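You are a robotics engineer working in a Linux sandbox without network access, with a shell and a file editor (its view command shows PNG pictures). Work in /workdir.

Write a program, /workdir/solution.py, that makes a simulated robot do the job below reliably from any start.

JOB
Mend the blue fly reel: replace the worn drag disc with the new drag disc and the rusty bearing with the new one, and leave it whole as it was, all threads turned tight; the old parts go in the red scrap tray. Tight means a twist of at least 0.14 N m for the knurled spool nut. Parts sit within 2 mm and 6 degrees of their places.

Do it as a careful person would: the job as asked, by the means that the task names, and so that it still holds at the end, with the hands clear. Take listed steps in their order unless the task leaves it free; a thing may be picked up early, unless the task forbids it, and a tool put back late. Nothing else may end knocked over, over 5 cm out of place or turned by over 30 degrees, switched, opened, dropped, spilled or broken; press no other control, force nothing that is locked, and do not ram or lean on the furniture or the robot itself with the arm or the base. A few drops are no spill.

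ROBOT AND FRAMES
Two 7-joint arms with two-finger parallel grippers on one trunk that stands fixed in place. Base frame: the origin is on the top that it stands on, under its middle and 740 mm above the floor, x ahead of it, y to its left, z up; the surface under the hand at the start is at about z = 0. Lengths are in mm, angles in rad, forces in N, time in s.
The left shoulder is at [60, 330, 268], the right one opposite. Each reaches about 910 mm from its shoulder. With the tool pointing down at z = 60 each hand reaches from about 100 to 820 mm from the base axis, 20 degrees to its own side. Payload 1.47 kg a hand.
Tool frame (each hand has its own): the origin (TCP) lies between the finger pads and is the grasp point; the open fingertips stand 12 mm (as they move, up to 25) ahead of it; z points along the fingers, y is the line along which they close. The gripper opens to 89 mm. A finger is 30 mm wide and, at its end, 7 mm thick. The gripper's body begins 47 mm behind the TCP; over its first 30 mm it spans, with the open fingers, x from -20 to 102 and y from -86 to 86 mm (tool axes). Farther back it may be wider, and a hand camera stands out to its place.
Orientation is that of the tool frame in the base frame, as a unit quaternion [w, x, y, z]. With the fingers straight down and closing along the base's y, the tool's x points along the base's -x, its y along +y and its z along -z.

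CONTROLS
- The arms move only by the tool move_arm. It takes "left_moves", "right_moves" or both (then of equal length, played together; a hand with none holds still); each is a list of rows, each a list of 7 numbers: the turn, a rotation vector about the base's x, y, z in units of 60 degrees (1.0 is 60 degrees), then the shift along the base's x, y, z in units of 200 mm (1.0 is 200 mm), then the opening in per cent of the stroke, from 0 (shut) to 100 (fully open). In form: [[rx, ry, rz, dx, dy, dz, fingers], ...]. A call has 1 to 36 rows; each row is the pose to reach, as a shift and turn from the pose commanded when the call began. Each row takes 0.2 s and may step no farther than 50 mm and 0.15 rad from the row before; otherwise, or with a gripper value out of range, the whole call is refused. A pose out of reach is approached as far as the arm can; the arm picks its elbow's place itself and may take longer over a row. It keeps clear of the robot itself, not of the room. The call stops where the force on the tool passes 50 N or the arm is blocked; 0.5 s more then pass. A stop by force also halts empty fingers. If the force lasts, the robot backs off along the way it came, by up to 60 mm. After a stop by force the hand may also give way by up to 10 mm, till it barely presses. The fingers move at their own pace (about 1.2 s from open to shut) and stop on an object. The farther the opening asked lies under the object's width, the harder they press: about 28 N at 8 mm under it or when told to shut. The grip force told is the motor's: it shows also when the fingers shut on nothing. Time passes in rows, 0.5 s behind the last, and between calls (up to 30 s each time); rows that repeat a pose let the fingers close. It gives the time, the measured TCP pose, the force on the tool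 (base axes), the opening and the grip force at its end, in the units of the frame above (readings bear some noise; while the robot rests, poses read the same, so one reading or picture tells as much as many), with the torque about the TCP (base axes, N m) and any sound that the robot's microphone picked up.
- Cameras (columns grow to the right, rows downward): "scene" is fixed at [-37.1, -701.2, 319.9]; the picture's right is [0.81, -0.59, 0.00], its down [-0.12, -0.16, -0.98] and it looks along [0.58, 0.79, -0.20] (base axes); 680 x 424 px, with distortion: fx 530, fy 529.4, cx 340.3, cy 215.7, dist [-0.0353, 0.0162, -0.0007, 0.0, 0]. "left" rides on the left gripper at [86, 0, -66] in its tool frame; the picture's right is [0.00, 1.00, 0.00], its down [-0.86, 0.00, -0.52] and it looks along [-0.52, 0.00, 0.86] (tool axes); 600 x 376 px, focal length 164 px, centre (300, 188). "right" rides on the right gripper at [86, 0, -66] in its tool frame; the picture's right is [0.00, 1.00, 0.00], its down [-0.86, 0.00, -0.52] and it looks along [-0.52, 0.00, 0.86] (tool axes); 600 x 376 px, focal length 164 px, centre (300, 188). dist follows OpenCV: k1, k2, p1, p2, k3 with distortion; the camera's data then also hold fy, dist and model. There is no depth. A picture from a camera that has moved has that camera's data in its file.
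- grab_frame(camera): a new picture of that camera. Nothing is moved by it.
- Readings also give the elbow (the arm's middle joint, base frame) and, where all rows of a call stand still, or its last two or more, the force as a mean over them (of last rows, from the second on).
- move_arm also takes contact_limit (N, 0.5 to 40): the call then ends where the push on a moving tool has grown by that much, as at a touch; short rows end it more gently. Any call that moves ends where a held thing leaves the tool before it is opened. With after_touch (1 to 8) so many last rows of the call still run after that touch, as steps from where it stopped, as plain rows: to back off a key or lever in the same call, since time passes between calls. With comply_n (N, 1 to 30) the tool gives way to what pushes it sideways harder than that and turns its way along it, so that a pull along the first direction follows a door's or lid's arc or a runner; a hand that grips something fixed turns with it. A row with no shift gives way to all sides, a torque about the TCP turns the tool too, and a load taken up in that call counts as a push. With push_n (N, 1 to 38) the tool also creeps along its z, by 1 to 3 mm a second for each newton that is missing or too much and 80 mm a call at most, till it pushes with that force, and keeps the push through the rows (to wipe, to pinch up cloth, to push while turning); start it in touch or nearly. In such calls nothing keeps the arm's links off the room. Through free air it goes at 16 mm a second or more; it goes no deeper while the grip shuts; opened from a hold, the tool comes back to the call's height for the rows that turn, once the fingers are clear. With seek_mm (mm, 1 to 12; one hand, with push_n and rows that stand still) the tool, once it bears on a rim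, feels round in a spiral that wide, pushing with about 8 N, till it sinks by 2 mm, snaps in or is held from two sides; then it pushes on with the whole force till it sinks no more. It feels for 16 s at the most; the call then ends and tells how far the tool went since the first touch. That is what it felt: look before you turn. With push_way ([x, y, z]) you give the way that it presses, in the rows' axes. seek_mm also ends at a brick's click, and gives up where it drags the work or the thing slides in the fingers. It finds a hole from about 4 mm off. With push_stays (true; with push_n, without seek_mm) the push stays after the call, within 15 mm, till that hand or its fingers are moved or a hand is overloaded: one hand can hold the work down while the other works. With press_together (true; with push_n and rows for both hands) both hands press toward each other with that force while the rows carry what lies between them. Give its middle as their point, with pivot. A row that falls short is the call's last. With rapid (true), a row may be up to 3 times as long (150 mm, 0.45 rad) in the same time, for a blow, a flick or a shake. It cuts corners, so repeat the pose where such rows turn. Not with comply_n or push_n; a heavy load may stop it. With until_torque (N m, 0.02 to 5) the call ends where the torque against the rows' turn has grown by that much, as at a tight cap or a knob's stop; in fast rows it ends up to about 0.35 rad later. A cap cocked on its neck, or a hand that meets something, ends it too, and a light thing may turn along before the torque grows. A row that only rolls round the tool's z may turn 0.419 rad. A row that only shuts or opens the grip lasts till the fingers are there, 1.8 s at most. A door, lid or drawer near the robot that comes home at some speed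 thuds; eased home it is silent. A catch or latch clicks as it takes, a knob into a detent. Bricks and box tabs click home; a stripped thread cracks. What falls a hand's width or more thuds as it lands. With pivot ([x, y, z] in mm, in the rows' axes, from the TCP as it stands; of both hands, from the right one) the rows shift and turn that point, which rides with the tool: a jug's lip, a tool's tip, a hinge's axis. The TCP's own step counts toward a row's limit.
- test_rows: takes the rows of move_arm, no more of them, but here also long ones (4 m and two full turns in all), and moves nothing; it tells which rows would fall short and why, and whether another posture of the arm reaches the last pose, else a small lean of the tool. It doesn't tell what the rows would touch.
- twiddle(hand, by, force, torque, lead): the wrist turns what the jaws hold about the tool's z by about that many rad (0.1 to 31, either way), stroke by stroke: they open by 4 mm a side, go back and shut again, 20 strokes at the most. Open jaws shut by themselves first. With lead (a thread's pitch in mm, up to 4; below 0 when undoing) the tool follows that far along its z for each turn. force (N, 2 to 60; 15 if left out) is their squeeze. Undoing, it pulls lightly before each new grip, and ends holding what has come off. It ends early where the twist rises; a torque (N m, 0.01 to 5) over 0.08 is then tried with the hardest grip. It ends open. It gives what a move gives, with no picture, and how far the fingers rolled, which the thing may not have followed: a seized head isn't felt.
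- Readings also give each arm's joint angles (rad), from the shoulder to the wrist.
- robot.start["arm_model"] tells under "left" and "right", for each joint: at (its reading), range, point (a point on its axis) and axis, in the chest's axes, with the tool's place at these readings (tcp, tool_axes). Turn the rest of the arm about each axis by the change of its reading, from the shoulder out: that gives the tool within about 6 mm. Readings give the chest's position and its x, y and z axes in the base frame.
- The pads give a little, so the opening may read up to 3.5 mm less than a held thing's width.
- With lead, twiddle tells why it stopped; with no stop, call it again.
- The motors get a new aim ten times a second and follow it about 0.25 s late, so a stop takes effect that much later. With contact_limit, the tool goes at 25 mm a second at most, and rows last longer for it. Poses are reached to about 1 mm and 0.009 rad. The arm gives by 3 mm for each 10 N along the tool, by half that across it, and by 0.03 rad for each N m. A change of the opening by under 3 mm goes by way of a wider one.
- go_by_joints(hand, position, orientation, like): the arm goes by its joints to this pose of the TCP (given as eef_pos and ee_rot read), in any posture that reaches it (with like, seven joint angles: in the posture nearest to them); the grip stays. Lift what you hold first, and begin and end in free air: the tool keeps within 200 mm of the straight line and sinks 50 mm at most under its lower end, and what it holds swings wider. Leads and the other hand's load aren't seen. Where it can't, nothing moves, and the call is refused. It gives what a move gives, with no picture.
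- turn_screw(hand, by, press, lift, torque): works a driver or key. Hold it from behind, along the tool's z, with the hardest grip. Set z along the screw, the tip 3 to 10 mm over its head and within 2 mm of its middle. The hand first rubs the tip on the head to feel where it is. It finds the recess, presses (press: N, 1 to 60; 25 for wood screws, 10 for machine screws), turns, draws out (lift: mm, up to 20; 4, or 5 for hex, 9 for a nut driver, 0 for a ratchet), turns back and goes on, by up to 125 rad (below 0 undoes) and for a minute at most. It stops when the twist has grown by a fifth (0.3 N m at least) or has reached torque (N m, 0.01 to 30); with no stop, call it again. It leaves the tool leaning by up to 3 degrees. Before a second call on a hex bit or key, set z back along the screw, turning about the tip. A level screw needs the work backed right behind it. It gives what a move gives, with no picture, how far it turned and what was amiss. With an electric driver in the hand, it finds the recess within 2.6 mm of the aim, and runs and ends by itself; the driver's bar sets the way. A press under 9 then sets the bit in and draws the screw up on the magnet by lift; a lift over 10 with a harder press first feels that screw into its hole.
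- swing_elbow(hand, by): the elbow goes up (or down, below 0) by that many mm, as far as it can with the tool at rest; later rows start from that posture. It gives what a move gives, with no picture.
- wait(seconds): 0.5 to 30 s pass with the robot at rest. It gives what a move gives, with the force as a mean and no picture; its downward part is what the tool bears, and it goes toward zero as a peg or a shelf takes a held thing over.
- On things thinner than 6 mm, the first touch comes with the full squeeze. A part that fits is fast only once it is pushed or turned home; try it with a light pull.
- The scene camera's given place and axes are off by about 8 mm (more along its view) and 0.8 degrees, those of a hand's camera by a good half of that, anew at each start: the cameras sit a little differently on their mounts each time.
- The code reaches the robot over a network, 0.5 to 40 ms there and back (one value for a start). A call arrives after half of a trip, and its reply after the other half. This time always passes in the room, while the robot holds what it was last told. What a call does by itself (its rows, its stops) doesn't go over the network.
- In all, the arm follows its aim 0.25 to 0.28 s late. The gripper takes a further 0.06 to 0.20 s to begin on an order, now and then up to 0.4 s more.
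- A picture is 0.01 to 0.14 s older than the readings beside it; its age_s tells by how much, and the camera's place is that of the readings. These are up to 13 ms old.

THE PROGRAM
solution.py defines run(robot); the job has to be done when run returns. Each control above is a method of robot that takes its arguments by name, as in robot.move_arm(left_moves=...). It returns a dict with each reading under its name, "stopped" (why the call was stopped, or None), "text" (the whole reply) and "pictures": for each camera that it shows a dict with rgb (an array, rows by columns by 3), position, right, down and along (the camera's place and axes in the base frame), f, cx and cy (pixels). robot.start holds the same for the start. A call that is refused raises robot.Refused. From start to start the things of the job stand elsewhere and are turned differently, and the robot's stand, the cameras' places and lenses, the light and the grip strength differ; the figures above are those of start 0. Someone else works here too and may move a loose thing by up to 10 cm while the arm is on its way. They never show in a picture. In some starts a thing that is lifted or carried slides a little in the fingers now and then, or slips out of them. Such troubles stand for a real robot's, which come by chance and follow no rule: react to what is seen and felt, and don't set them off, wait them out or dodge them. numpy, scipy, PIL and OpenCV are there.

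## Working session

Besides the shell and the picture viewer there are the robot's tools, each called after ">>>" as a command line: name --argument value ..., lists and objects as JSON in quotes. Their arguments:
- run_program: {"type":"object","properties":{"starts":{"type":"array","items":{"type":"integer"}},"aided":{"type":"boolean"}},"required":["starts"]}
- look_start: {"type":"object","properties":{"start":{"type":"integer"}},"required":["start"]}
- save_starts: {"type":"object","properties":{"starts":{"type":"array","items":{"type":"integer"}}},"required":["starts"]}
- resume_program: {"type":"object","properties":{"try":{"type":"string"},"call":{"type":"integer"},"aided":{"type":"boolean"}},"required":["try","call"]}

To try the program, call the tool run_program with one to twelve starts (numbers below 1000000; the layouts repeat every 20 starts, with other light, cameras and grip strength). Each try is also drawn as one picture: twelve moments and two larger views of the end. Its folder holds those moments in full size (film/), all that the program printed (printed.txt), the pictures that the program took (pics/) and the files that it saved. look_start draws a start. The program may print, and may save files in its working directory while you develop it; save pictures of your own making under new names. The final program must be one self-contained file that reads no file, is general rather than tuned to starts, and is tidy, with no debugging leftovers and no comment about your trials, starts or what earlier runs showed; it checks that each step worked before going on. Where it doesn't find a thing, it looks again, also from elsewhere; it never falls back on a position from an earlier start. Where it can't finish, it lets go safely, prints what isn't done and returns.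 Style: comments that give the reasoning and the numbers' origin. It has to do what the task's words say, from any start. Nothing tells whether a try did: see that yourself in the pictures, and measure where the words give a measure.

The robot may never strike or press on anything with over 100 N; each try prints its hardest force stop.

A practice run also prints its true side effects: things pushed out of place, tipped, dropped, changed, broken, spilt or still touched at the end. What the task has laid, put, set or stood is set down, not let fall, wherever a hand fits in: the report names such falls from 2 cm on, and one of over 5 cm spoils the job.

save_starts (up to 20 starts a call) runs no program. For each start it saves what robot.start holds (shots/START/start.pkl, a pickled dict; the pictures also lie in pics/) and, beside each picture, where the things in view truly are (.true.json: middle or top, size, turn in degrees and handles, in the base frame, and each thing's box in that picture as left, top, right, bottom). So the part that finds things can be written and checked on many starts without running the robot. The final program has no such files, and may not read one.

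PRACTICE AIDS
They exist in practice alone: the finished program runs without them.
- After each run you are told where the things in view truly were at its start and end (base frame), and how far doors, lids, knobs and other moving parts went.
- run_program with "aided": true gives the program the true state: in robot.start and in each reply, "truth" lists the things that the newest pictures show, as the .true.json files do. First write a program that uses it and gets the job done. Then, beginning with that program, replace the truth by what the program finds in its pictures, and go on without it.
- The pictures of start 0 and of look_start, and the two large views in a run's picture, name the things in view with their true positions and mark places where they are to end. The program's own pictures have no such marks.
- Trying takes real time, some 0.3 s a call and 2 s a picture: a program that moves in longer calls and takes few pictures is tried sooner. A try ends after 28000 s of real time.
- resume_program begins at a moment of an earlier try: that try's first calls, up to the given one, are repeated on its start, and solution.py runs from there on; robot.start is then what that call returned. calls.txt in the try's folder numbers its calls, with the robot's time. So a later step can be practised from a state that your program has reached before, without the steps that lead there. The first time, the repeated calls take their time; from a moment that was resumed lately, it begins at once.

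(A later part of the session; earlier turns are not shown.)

View /workdir/pics/ov_scene0.png

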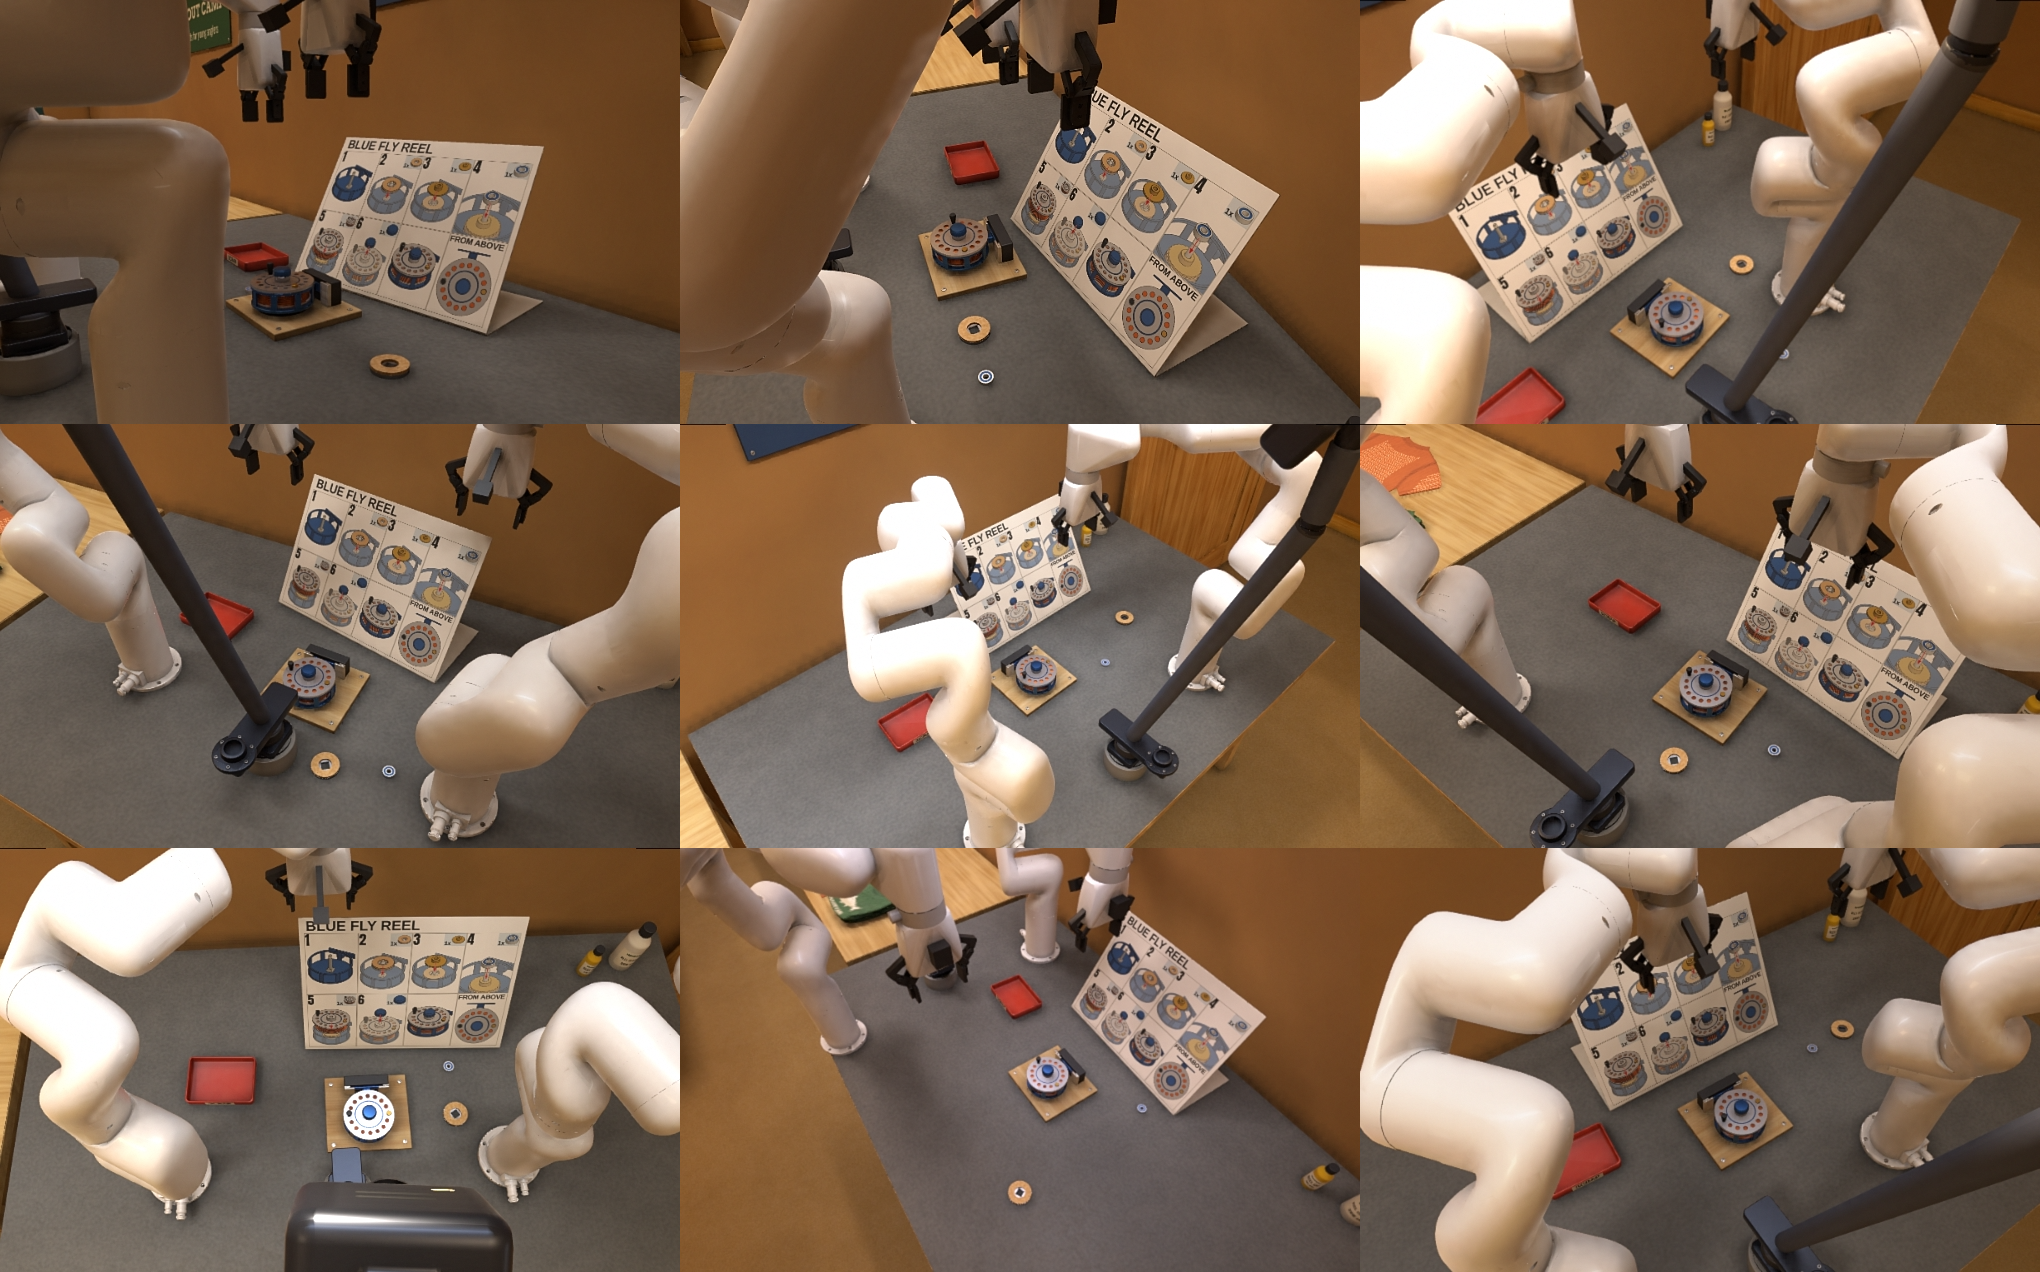

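View /workdir/pics/ov_right0.png

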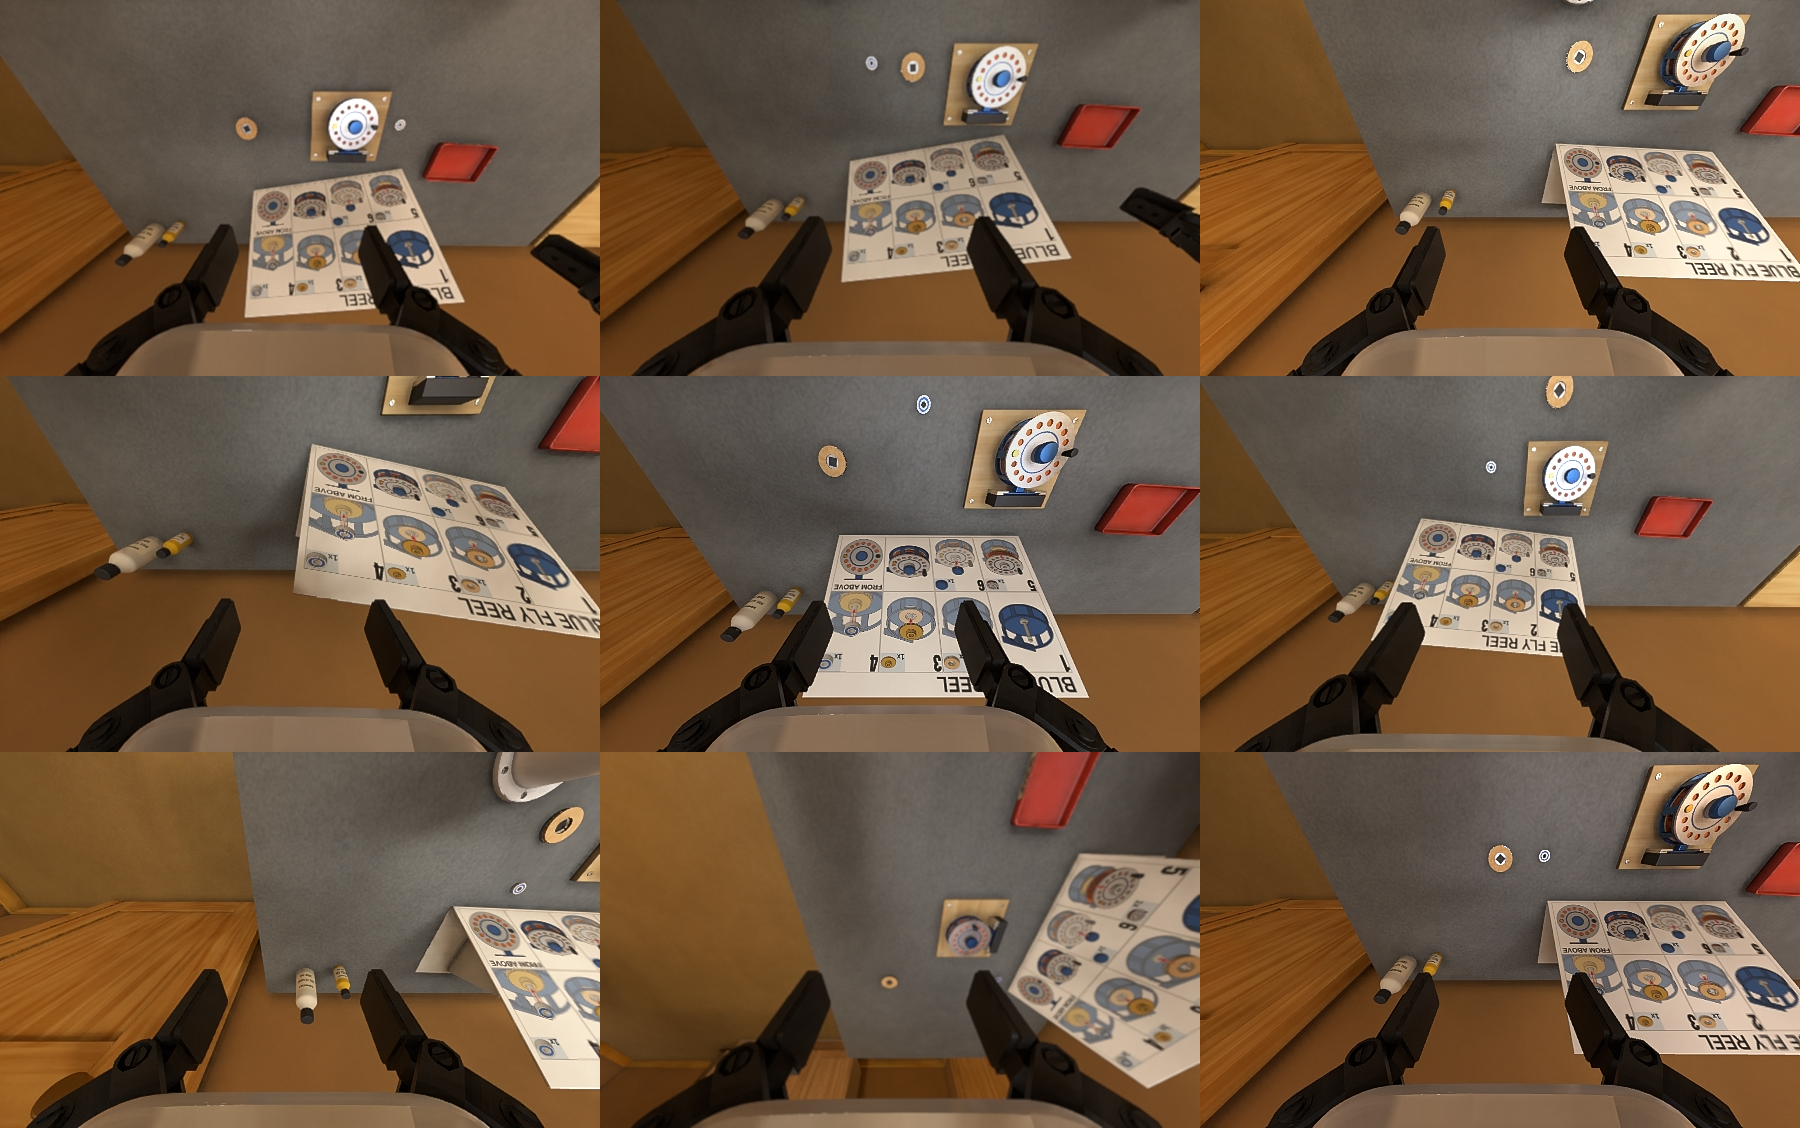

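```bash
cd /workdir; cat > dev/lib0.py <<'E'
import numpy as np, pickle, time
from scipy.spatial.transform import Rotation as Rot
def quat2R(q): return Rot.from_quat([q[1],q[2],q[3],q[0]])
DOWN=quat2R([0,0,1,0])
def ori(yaw=0,pitch=0):
    return Rot.from_euler('z',yaw,degrees=True)*Rot.from_euler('y',pitch,degrees=True)*DOWN
class Arm:
    def __init__(s,robot,side):
        s.r=robot; s.side=side; s.last=robot.start
        s.p=np.array(robot.start[side+'_eef_pos'],float); s.R=quat2R(robot.start[side+'_ee_rot']); s.g=min(100,robot.start[side+'_finger_gap']/0.89)
        if robot.start[side+'_finger_force']>3: s.g=0
    def sync(s,rep):
        s.last=rep
        s.p=np.array(rep[s.side+'_eef_pos'],float); s.R=quat2R(rep[s.side+'_ee_rot'])
    def show(s,tag=''):
        r=s.last; k=s.side
        print(tag,r['clock'],r[k+'_eef_pos'],np.round((quat2R(r[k+'_ee_rot'])*DOWN.inv()).as_euler('xyz',degrees=True),1),'F',r[k+'_ft_force'],'T',r[k+'_wrist_torque'],'gap',r[k+'_finger_gap'],r[k+'_finger_force'],r['stopped'])
    def go(s,p=None,R=None,g=None,step=40,hold=0,**kw):
        p=s.p if p is None else np.array(p,float); R=s.R if R is None else R
        if g is not None: s.g=min(100,g/0.89)
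        d=p-s.p; rv=(R*s.R.inv()).as_rotvec()
        n=int(max(1,np.ceil(np.linalg.norm(d)/step),np.ceil(np.linalg.norm(rv)/0.14)))
        rows=[list(rv*k/n/(np.pi/3))+list(d*k/n/200)+[s.g] for k in range(1,n+1)]
        rows+=[rows[-1]]*hold
        rep=s.r.move_arm(**{s.side+'_moves':[[float(x) for x in r] for r in rows]},**kw)
        s.last=rep
        if rep['stopped'] or 'push_n' in kw: s.sync(rep)
        else: s.p=p; s.R=R
        s.show('go')
        return rep
    def pic(s,name,cam=None):
        cam=cam or s.side
        rep=s.r.grab_frame(camera=cam)
        P=dict(rep['pictures'][cam]); P['tcp']=rep.get(s.side+'_eef_pos',s.last[s.side+'_eef_pos']); P['rot']=rep.get(s.side+'_ee_rot',s.last[s.side+'_ee_rot']); P['truth']=rep.get('truth')
        pickle.dump(P,open(name+'.pkl','wb'))
        return rep
E
cat > dev/e1.py <<'E'
def run(robot):
    a=Arm(robot,'right'); b=Arm(robot,'left')
    print(robot.start.get('truth'))
    b.go([350,330,330])
    rep=a.go([420,-130,230],ori(0,-35))
    print(rep['text']); print(rep.keys()); print(type(rep['pictures']), list(rep['pictures'].keys()))
    rep=a.pic('l1'); print(rep['text']); print(rep.keys())
    for i,(x,y,z) in enumerate([(510,-140,290),(480,70,290),(440,70,200),(470,-140,200)]):
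        a.go([x,y,z],ori(10,-20)); a.pic('leaf%d'%i)
    a.go([380,-100,200],ori(0,0))
    a.go([348,0,130]); a.pic('r1')
    a.go([348,0,100]); a.pic('r2')
    a.go([400,0,130],ori(0,20)); a.pic('r3')
    a.go([348,-60,120],ori(90,0)); a.pic('r4')
    a.go([348,-100,90],ori(90,-35)); a.pic('r5')
    a.go([348,-150,150],ori(0,0))
    a.go([364,-241,40],ori(0,0)); a.pic('d1')
    a.go([410,-241,30],ori(0,0)); a.pic('d2')
    a.go([364,-241,150],ori(0,0))
    a.go([354,160,150],ori(0,0))
    a.go([384,160,35],ori(0,0)); a.pic('b1')
    a.go([354,160,150],ori(0,0))
E
cat dev/lib0.py dev/e1.py > solution.py
```

```text
(no output)
```

>>> run_program --starts '[0]' --aided true

```text
start 0: the program ran to its end; ended at 29 s after 32 calls; force stops 0; side effects: none; picture: runs/002_start0/film.png
truly, at the start (base frame, mm): new drag disc middle [364.0, -241.0, 5.0], turned -158.0 degrees; new bearing middle [354.0, 125.0, 4.0], turned -43.0 degrees; reel spool middle [348.0, 0.0, 52.0], turned -90.0 degrees; knurled spool nut middle [348.0, 0.0, 72.0], turned -90.0 degrees; red scrap tray top [448.0, 300.0, 4.0], turned -93.0 degrees; scrap tray middle [448.0, 300.0, 11.0], turned -93.0 degrees; reel leaflet middle [598.0, -26.0, 133.0], turned -80.0 degrees
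truly, at the end (base frame, mm): new drag disc middle [364.0, -241.0, 5.0], turned -158.0 degrees; new bearing middle [354.0, 125.0, 4.0], turned -43.0 degrees; reel spool middle [348.0, 0.0, 52.0], turned -90.0 degrees; knurled spool nut middle [348.0, 0.0, 72.0], turned -90.0 degrees; red scrap tray top [448.0, 300.0, 4.0], turned -93.0 degrees; scrap tray middle [448.0, 300.0, 11.0], turned -93.0 degrees; reel leaflet middle [598.0, -26.0, 133.0], turned -80.0 degrees
8, 552.0]
right joints allow a turn about the tool's z of: [6.283, -1.222]
chest position: [0.1, 0.1, 267.9]
chest axes: [[1.0, 0.0, 0.0], [0.0, 1.0, 0.0], [0.0, 0.0, 1.0]]
dict_keys(['stopped', 'text', 'clock', 'left_eef_pos', 'left_ee_rot', 'left_ft_force', 'left_wrist_torque', 'left_finger_gap', 'left_finger_force', 'left_joint angles', 'left_elbow', 'right_eef_pos', 'right_ee_rot', 'right_ft_force', 'right_wrist_torque', 'right_finger_gap', 'right_finger_force', 'right_joint angles', 'right_elbow', "right joints allow a turn about the tool's z of", 'chest position', 'chest axes', 'truth', 'pictures'])
<class 'dict'> []
taken
dict_keys(['stopped', 'text', 'taken', 'truth', 'pictures'])
go 4.1 [508.9, -140.9, 290.6] [  0.1 -19.8  10.1] F [0.7, 0.2, -0.2] T [-0.01, -0.01, 0.0] gap 88.8 0.0 None
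go 5.8 [479.2, 69.0, 289.8] [ -0.1 -20.    9.9] F [0.8, -0.2, 0.1] T [0.0, 0.03, 0.0] gap 88.8 0.1 None
go 7.0 [440.1, 70.1, 199.4] [ -0.1 -20.   10. ] F [0.7, 0.8, -0.1] T [0.01, 0.0, 0.01] gap 88.8 0.0 None
go 8.8 [468.2, -139.2, 200.0] [  0.1 -20.   10.1] F [0.8, 0.0, -1.0] T [0.02, 0.01, 0.0] gap 88.8 0.0 None
go 9.9 [379.6, -99.1, 202.1] [-0.  -0.3  0.1] F [0.3, 0.0, -0.4] T [-0.01, -0.02, -0.04] gap 88.8 0.1 None
go 11.3 [347.2, -1.0, 130.7] [-0.2 -0.2  0.1] F [-0.3, 0.4, 0.2] T [0.02, 0.01, -0.01] gap 88.8 0.0 None
go 12.1 [347.9, -1.2, 101.3] [-0.  -0.2  0.1] F [-0.4, -0.4, -0.1] T [0.0, 0.04, 0.02] gap 88.8 0.1 None
go 13.4 [402.1, -0.4, 131.9] [ 0.  19.8  0.1] F [0.1, 1.0, 0.2] T [0.0, -0.02, 0.02] gap 88.8 0.0 None
go 16.6 [349.5, -60.6, 120.9] [-0.1 -0.1 90. ] F [0.1, 0.2, -0.4] T [-0.03, 0.0, -0.01] gap 88.8 0.1 None
go 17.6 [348.0, -69.3, 113.8] [ 0.  -7.9 89.8] F [-0.6, -0.3, -0.3] T [-0.01, 0.01, 0.04] gap 88.8 0.0 None
go 20.6 [347.1, -118.4, 174.4] [-0.2 27.1 -0.3] F [1.5, -0.5, -0.1] T [0.0, 0.0, 0.03] gap 88.8 0.1 None
go 21.9 [364.8, -211.6, 64.5] [-0.1 27.4 -0.3] F [0.2, 0.8, 0.9] T [0.01, -0.01, 0.01] gap 88.8 0.2 None
go 22.9 [409.2, -211.4, 54.8] [-0.2 27.4 -0.2] F [-0.3, -1.1, 1.1] T [0.0, 0.01, -0.02] gap 88.8 0.1 None
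go 24.3 [364.8, -209.7, 175.6] [-0.2 27.1 -0.3] F [-0.4, -0.5, -0.8] T [-0.01, 0.01, 0.02] gap 88.8 0.1 None
go 27.0 [354.5, 191.5, 175.0] [-0.5 27.3 -0.5] F [0.2, -0.4, -0.2] T [-0.01, 0.01, -0.01] gap 88.8 0.1 None
go 28.3 [382.5, 190.3, 59.1] [-0.2 27.3 -0.3] F [0.3, -0.6, 0.1] T [-0.02, 0.03, -0.04] gap 88.8 0.1 None
go 29.5 [353.2, 191.9, 175.2] [-0.2 27.1 -0.4] F [0.0, 0.1, 0.3] T [0.03, 0.01, 0.03] gap 88.8 0.1 None
```

```bash
cd /workdir; ls runs runs/002_start0 runs/002_start0/*/; head -c 3500 runs/002_start0/printed.txt | tail -c 2400; cat runs/002_start0/calls.txt | cut -c1-250 | head -40
```

```text
runs:
002_start0

runs/002_start0:
b1.pkl
calls.txt
d1.pkl
d2.pkl
film
film.png
l1.pkl
leaf0.pkl
leaf1.pkl
leaf2.pkl
leaf3.pkl
pics
printed.txt
r1.pkl
r2.pkl
r3.pkl
r4.pkl
r5.pkl
solution.py

runs/002_start0/film/:
00_0s.png
01_6s.png
02_6s.png
03_11s.png
04_11s.png
05_17s.png
06_17s.png
07_22s.png
08_22s.png
09_27s.png
10_27s.png
11_29s.png

runs/002_start0/pics/:
000_left.json
000_left.png
000_right.json
000_right.png
000_scene.json
000_scene.png
003_right.json
003_right.png
005_right.json
005_right.png
008_right.json
008_right.png
010_right.json
010_right.png
012_right.json
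012_right.png
016_right.json
016_right.png
018_right.json
018_right.png
020_right.json
020_right.png
023_right.json
023_right.png
025_right.json
025_right.png
029_right.json
029_right.png
031_right.json
031_right.png
036_right.json
036_right.png
 T [0.0, 0.01, 0.0] gap 88.8 0.0 None
clock: 2.9
left_eef_pos: [350.5, 330.3, 329.9]
left_ee_rot: [0.0, 0.0, 1.0, 0.0]
left_ft_force: [0.3, 0.5, 0.3]
left_wrist_torque: [0.0, 0.0, 0.02]
left_finger_gap: 88.7
left_finger_force: 0.1
left_joint angles: [0.874, -0.82, -0.562, 2.292, -0.401, 1.587, -2.679]
left_elbow: [-37.6, 489.8, 498.8]
right_eef_pos: [420.3, -128.6, 230.9]
right_ee_rot: [0.301, 0.001, 0.954, 0.0]
right_ft_force: [0.4, -0.2, -0.5]
right_wrist_torque: [0.0, 0.01, 0.0]
right_finger_gap: 88.8
right_finger_force: 0.0
right_joint angles: [0.719, -0.483, -0.112, 2.669, -0.773, 0.567, -1.948]
right_elbow: [-1.0, -393.8, 552.0]
right joints allow a turn about the tool's z of: [6.283, -1.222]
chest position: [0.1, 0.1, 267.9]
chest axes: [[1.0, 0.0, 0.0], [0.0, 1.0, 0.0], [0.0, 0.0, 1.0]]
dict_keys(['stopped', 'text', 'clock', 'left_eef_pos', 'left_ee_rot', 'left_ft_force', 'left_wrist_torque', 'left_finger_gap', 'left_finger_force', 'left_joint angles', 'left_elbow', 'right_eef_pos', 'right_ee_rot', 'right_ft_force', 'right_wrist_torque', 'right_finger_gap', 'right_finger_force', 'right_joint angles', 'right_elbow', "right joints allow a turn about the tool's z of", 'chest position', 'chest axes', 'truth', 'pictures'])
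<class 'dict'> []
taken
dict_keys(['stopped', 'text', 'taken', 'truth', 'pictures'])
go 4.1 [508.9, -140.9, 290.6] [  0.1 -19.8  10.1] F [0.7, 0.2, -0.2] T [-0.01, -0.01, 0.0] gap 88.8 0.0 None
go 5.8 [479.2, 69.0, 289.8] [ -0.1 -20.    9.9] F [0.8, -0.2, 0.1] T [0.0, 0.03, 0.0] gap 88.8 0.1 None
go 7.0 [440.1, 70.1, 199.4] [ -0.1 -20.   10. ] F [0.7, 0.8, -0.1] T [0.01, 0.0, 0.01] gap 88.8 0.0 None
go 8.8 [468.2, -139.2, 200.0] [  0.1 -20.   10.1] F [0.8, 0.0, -1.0] T [0.02, 0.01, 0.0] gap 88.8 0.0 None
go 9.9 [379.6, -99.1, 202.1] [-0.  -0.3  0.1] F [0.3, 0.0, -0.4] T [-0.01, -0.02, -0.04] gap 88.8 0.1 None
go 11.3 [347.2, -1.0, 130.7] [-0.2 -0.2  0.1] F [-0.3, 0.4, 0.2] T [0.02, 0.01, -0.01] gap 88.8 0.0 None
go 12.1 [347.9, -1.2, 101.3] [-0.  -0.2  0.1] F [-0.4, -0.4, -0.1] T [0.0, 0.04, 0.02] gap 88.8 0.1 None
go 13.4 [402.1, -0.4, 131.9] [ 0.  19.8  0.1] F [0.1, 1.0, 0.2] T [0.0, -0.02, 0.02] gap 88.8 0.0 None
go 16.6 [349.5, -60.6, 120.9] [-0.1 -0.1 90. ] F [0.1, 0.2, -0.4] T [-0.03, 0.0, -0.01] gap 88.8 0.1 None
go 17.6 [348.0, -69.3, 113.8] [ 0.  -7.9 89.8] F [-0.6, -0.3, -0.3] T [-0.01, 0.01, 0.04] gap 88.8 0.0 None
go 20.6 [31 1.4 s move_arm
2 2.9 s move_arm
3 2.9 s grab_frame
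4 4.1 s move_arm
5 4.1 s grab_frame
6 5.8 s move_arm
7 5.8 s grab_frame
8 7.0 s move_arm
9 7.0 s grab_frame
10 8.8 s move_arm
11 8.8 s grab_frame
12 9.9 s move_arm
13 11.3 s move_arm
14 11.3 s grab_frame
15 12.1 s move_arm
16 12.1 s grab_frame
17 13.4 s move_arm
18 13.4 s grab_frame
19 16.6 s move_arm
20 16.6 s grab_frame
21 17.6 s move_arm
22 17.7 s grab_frame
23 20.6 s move_arm
24 21.9 s move_arm
25 22.0 s grab_frame
26 22.9 s move_arm
27 22.9 s grab_frame
28 24.3 s move_arm
29 27.0 s move_arm
30 28.3 s move_arm
31 28.3 s grab_frame
32 29.5 s move_arm
```

```bash
cd /workdir; cat > dev/mont.py <<'E'
import sys,pickle,numpy as np,cv2
from PIL import Image
# usage: mont.py out cols scale [rot] files...
out=sys.argv[1]; cols=int(sys.argv[2]); sc=float(sys.argv[3]); fs=sys.argv[4:]
rot=False; crop=None
if fs[0]=='rot': rot=True; fs=fs[1:]
if fs[0].startswith('crop='): crop=[int(x) for x in fs[0][5:].split(',')]; fs=fs[1:]
ims=[]
for f in fs:
    im=pickle.load(open(f,'rb'))['rgb'] if f.endswith('.pkl') else np.array(Image.open(f).convert('RGB'))
    if crop: im=im[crop[1]:crop[3],crop[0]:crop[2]]
    if rot: im=im[::-1,::-1]
    im=cv2.resize(np.ascontiguousarray(im),None,fx=sc,fy=sc,interpolation=cv2.INTER_CUBIC if sc>=1 else cv2.INTER_AREA)
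    cv2.putText(im,f.split('/')[-1][:-4],(5,15),0,0.5,(0,255,0),1)
    ims.append(im)
H=max(i.shape[0] for i in ims); W=max(i.shape[1] for i in ims)
ims=[np.pad(i,((0,H-i.shape[0]),(0,W-i.shape[1]),(0,0))) for i in ims]
while len(ims)%cols: ims.append(ims[0]*0)
Image.fromarray(np.vstack([np.hstack(ims[i:i+cols]) for i in range(0,len(ims),cols)])).save(out)
E
R=runs/002_start0; python3 dev/mont.py pics/m1.png 2 1.6 rot $R/leaf0.pkl $R/leaf1.pkl $R/leaf2.pkl $R/leaf3.pkl; python3 dev/mont.py pics/m2.png 2 1.6 $R/r[1-5].pkl $R/d2.pkl
```

```text
(no output)
```

View /workdir/pics/m1.png

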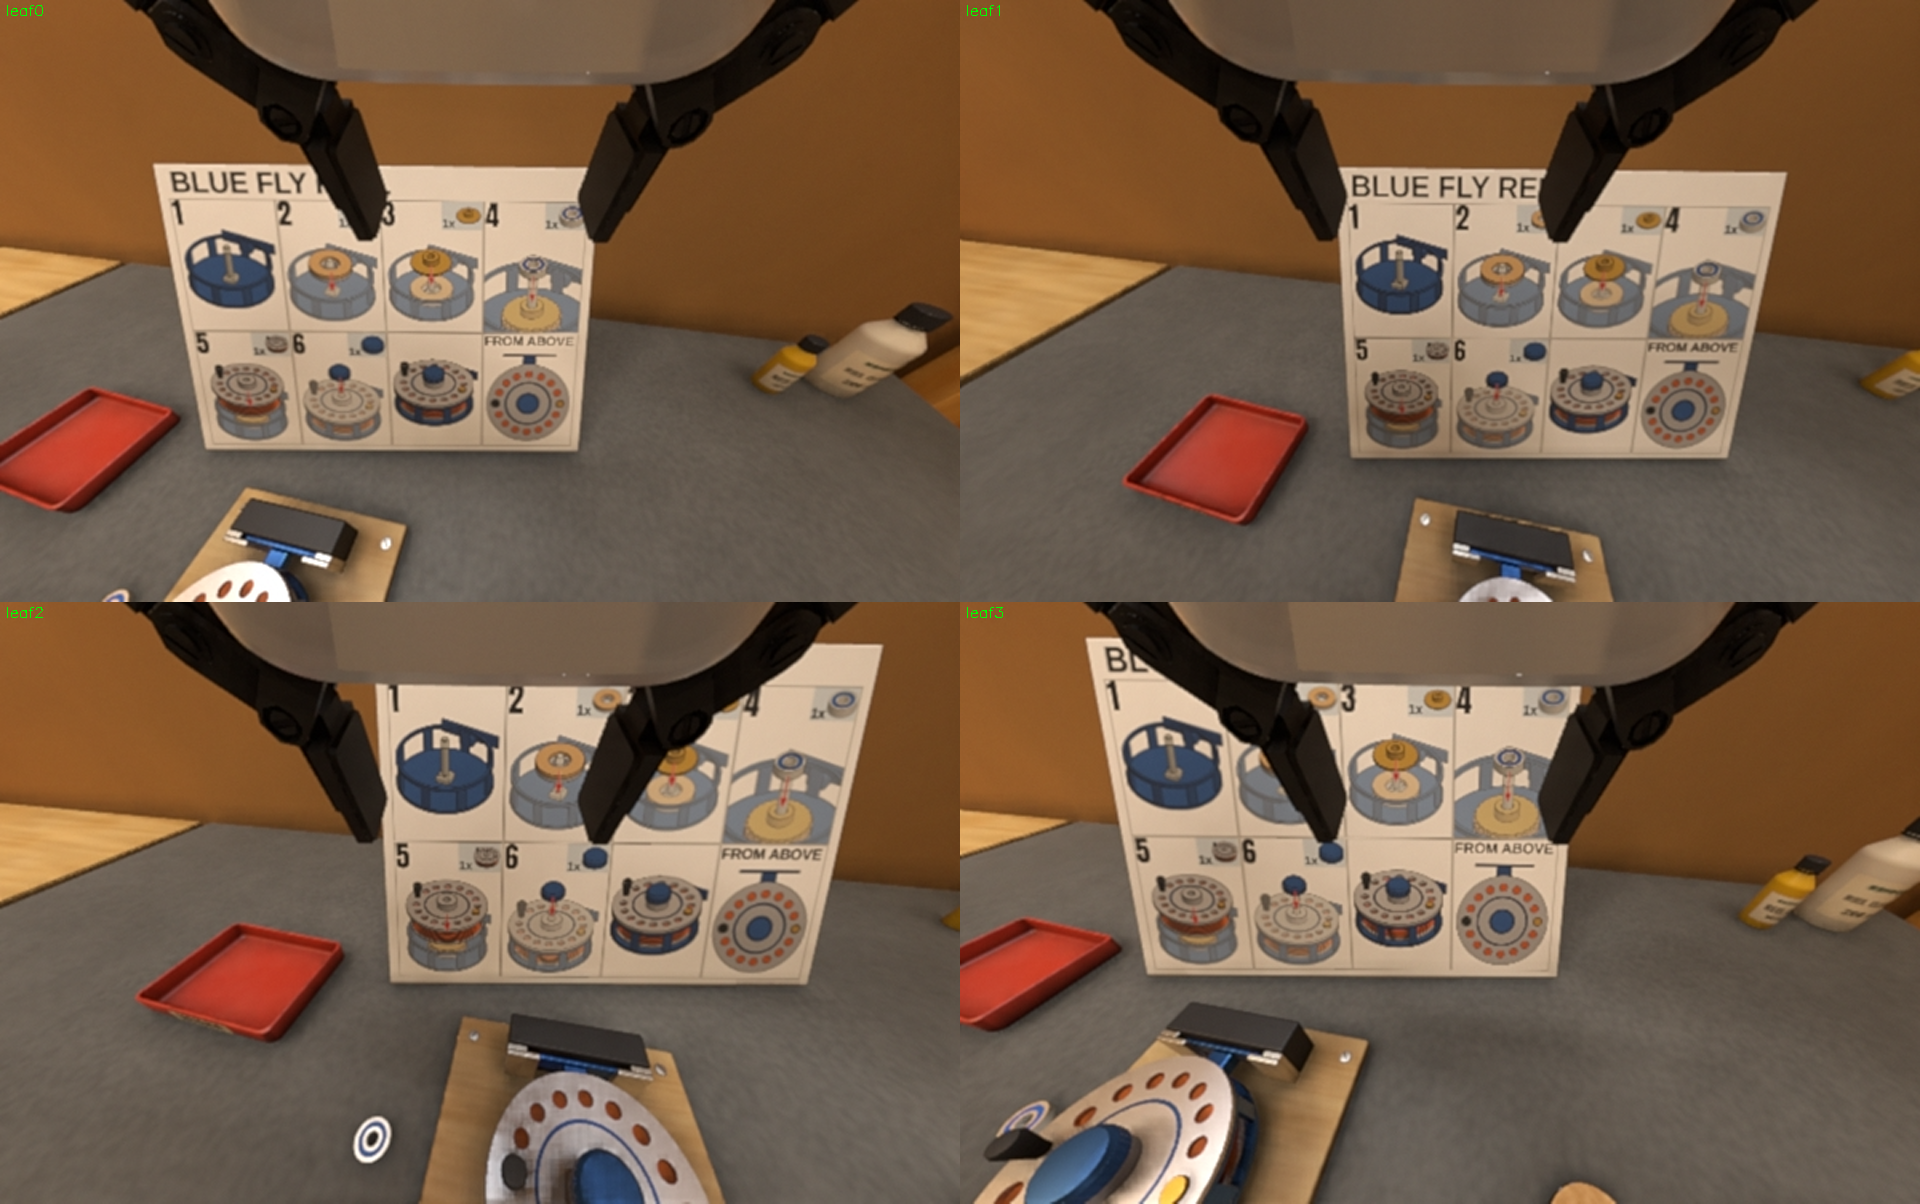

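View /workdir/pics/m2.png

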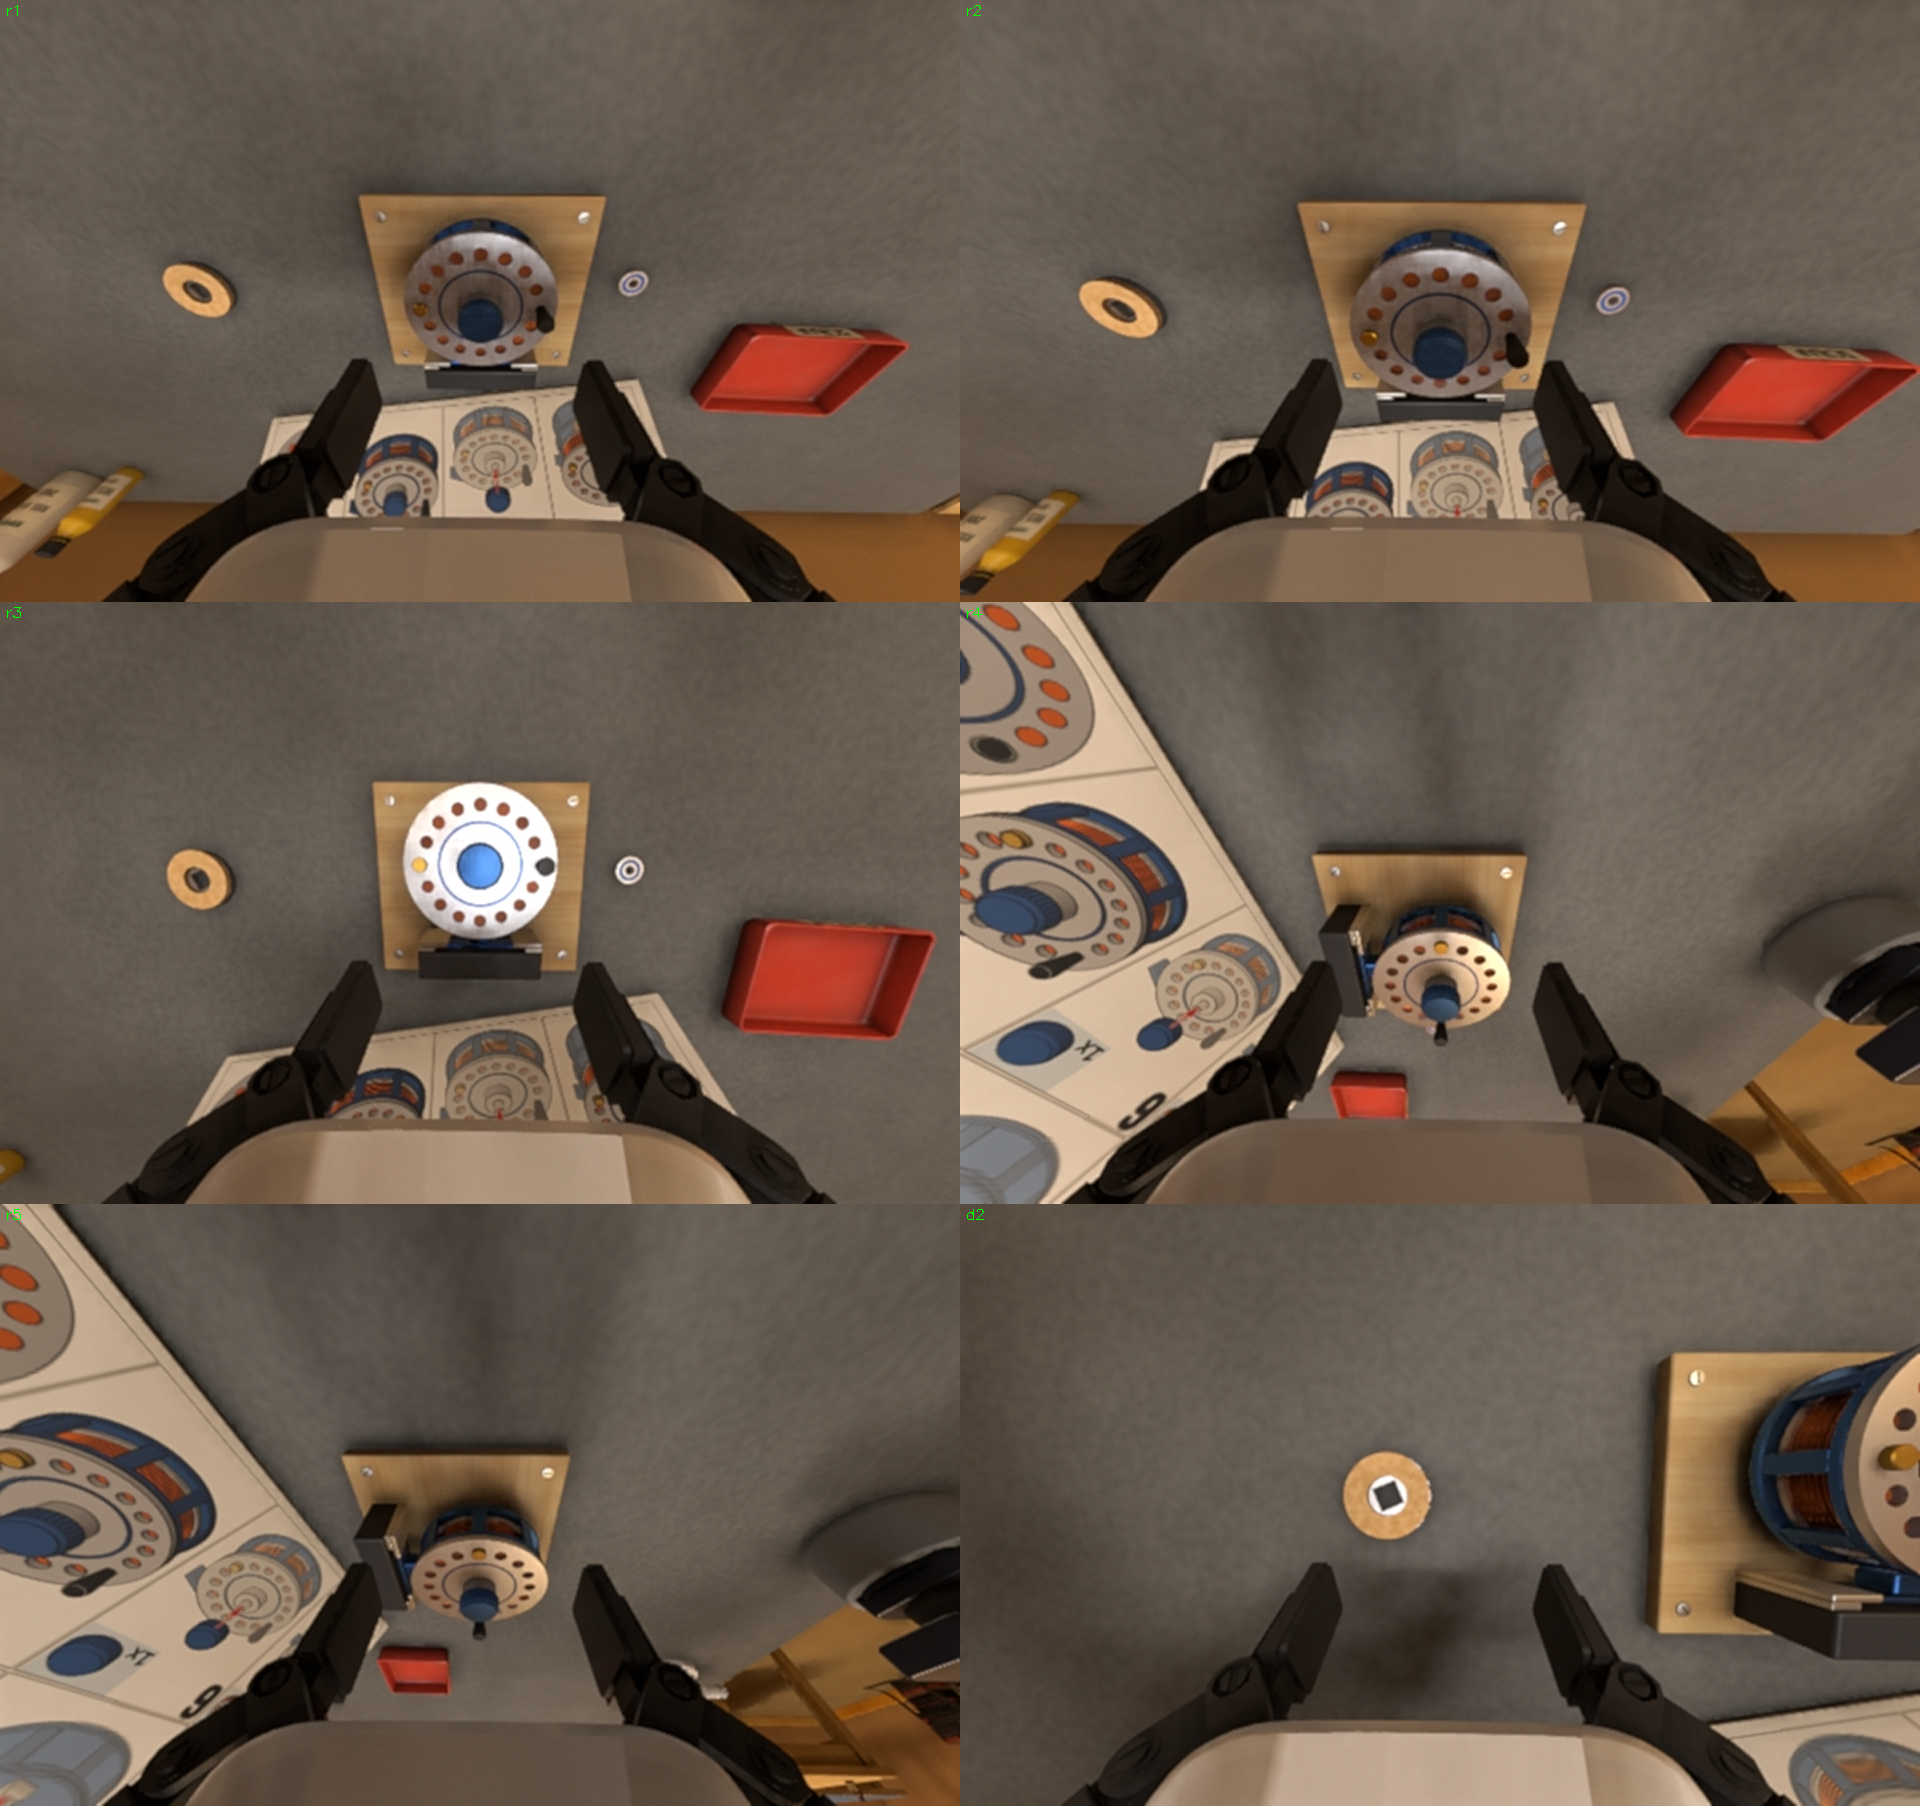

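```bash
cd /workdir; cat > dev/lib0.py <<'E'
import numpy as np, pickle, time
from scipy.spatial.transform import Rotation as Rot
def quat2R(q): return Rot.from_quat([q[1],q[2],q[3],q[0]])
DOWN=quat2R([0,0,1,0])
def ori(yaw=0,pitch=0):
    return Rot.from_euler('z',yaw,degrees=True)*Rot.from_euler('y',pitch,degrees=True)*DOWN
def tip(g): return 12-42.04+np.sqrt(55**2-(35.465-(88.7-g)/2)**2)
def ptruth(rep):
    for t in rep.get('truth') or []:
        if 'tray' in t['name'] or 'leaflet' in t['name'] or 'bottle' in t['name']: continue
        print('   T',{k:v for k,v in t.items() if k!='box'})
class Arm:
    def __init__(s,robot,side):
        s.r=robot; s.side=side; s.sync(robot.start); s.g=min(100,robot.start[side+'_finger_gap']/0.89)
        if robot.start[side+'_finger_force']>3: s.g=0
    def sync(s,rep):
        s.last=rep
        s.p=np.array(rep[s.side+'_eef_pos'],float); s.R=quat2R(rep[s.side+'_ee_rot'])
    def show(s,tag=''):
        r=s.last; k=s.side
        print(tag,r['clock'],r[k+'_eef_pos'],np.round((quat2R(r[k+'_ee_rot'])*DOWN.inv()).as_euler('xyz',degrees=True),1),'F',r[k+'_ft_force'],'T',r[k+'_wrist_torque'],'gap',r[k+'_finger_gap'],r[k+'_finger_force'],r['stopped'])
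        for l in r['text'].split('\n'):
            if not l.startswith(('clock','left_','right_','chest','right joints','left joints')): print('      >',l)
    def call(s,name,**kw):
        rep=getattr(s.r,name)(**kw); s.sync(rep); s.show(name); return rep
    def go(s,p=None,R=None,g=None,step=40,hold=0,d=None,rstep=0.14,**kw):
        p=s.p if p is None else np.array(p,float); R=s.R if R is None else R
        if g is not None: s.g=min(100,g/0.89)
        d=p-s.p if d is None else np.array(d,float); rv=(R*s.R.inv()).as_rotvec()
        n=int(max(1,np.ceil(np.linalg.norm(d)/step),np.ceil(np.linalg.norm(rv)/rstep)))
        rows=[list(rv*k/n/(np.pi/3))+list(d*k/n/200)+[s.g] for k in range(1,n+1)]
        rows+=[rows[-1]]*hold
        rep=s.r.move_arm(**{s.side+'_moves':[[float(x) for x in r] for r in rows]},**kw)
        s.sync(rep)
        s.show('go')
        return rep
    def pic(s,name,cam=None):
        cam=cam or s.side
        rep=s.r.grab_frame(camera=cam)
        P=dict(rep['pictures'][cam]); P['tcp']=s.last[s.side+'_eef_pos']; P['rot']=s.last[s.side+'_ee_rot']; P['truth']=rep.get('truth'); P['gap']=s.last[s.side+'_finger_gap']
        pickle.dump(P,open(name+'.pkl','wb')); print('pic',name); ptruth(rep)
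        return rep
E
cat > dev/e2.py <<'E'
def run(robot):
    a=Arm(robot,'right'); b=Arm(robot,'left')
    b.go([350,330,330])
    a.go([250,-150,60],ori(0))
    for i in range(3): a.go([250,-150,40],ori(0))
    for g in (89,58,28):
        a.go(g=g)
        a.go(d=[0,0,-35],step=2,contact_limit=3); print('tip model',tip(g))
        a.go([250,-150,40],ori(0))
    for d in ([0.5,0,0],[0.5,0,0],[-0.5,0,0],[-0.5,0,0],[0,0.5,0],[0,-0.5,0],[0,0,0]):
        a.go(d=d)
    a.go([300,-100,130],g=40)
    a.go([348,0,120],ori(0)); a.go([348,0,110],ori(0)); a.go([348,0,110],ori(0)); a.pic('n0')
    a.go([348,0,92.5],ori(0),step=5,contact_limit=5); a.go([348,0,92.5],ori(0)); 
    a.go(g=24); a.pic('n1')
    a.call('twiddle',hand='right',by=-6.28,force=30,lead=-1.0,torque=0.5); a.pic('n2')
    a.call('twiddle',hand='right',by=-12.56,force=20,lead=-1.0); a.pic('n3')
E
cat dev/lib0.py dev/e2.py > solution.py
```

```text
(no output)
```

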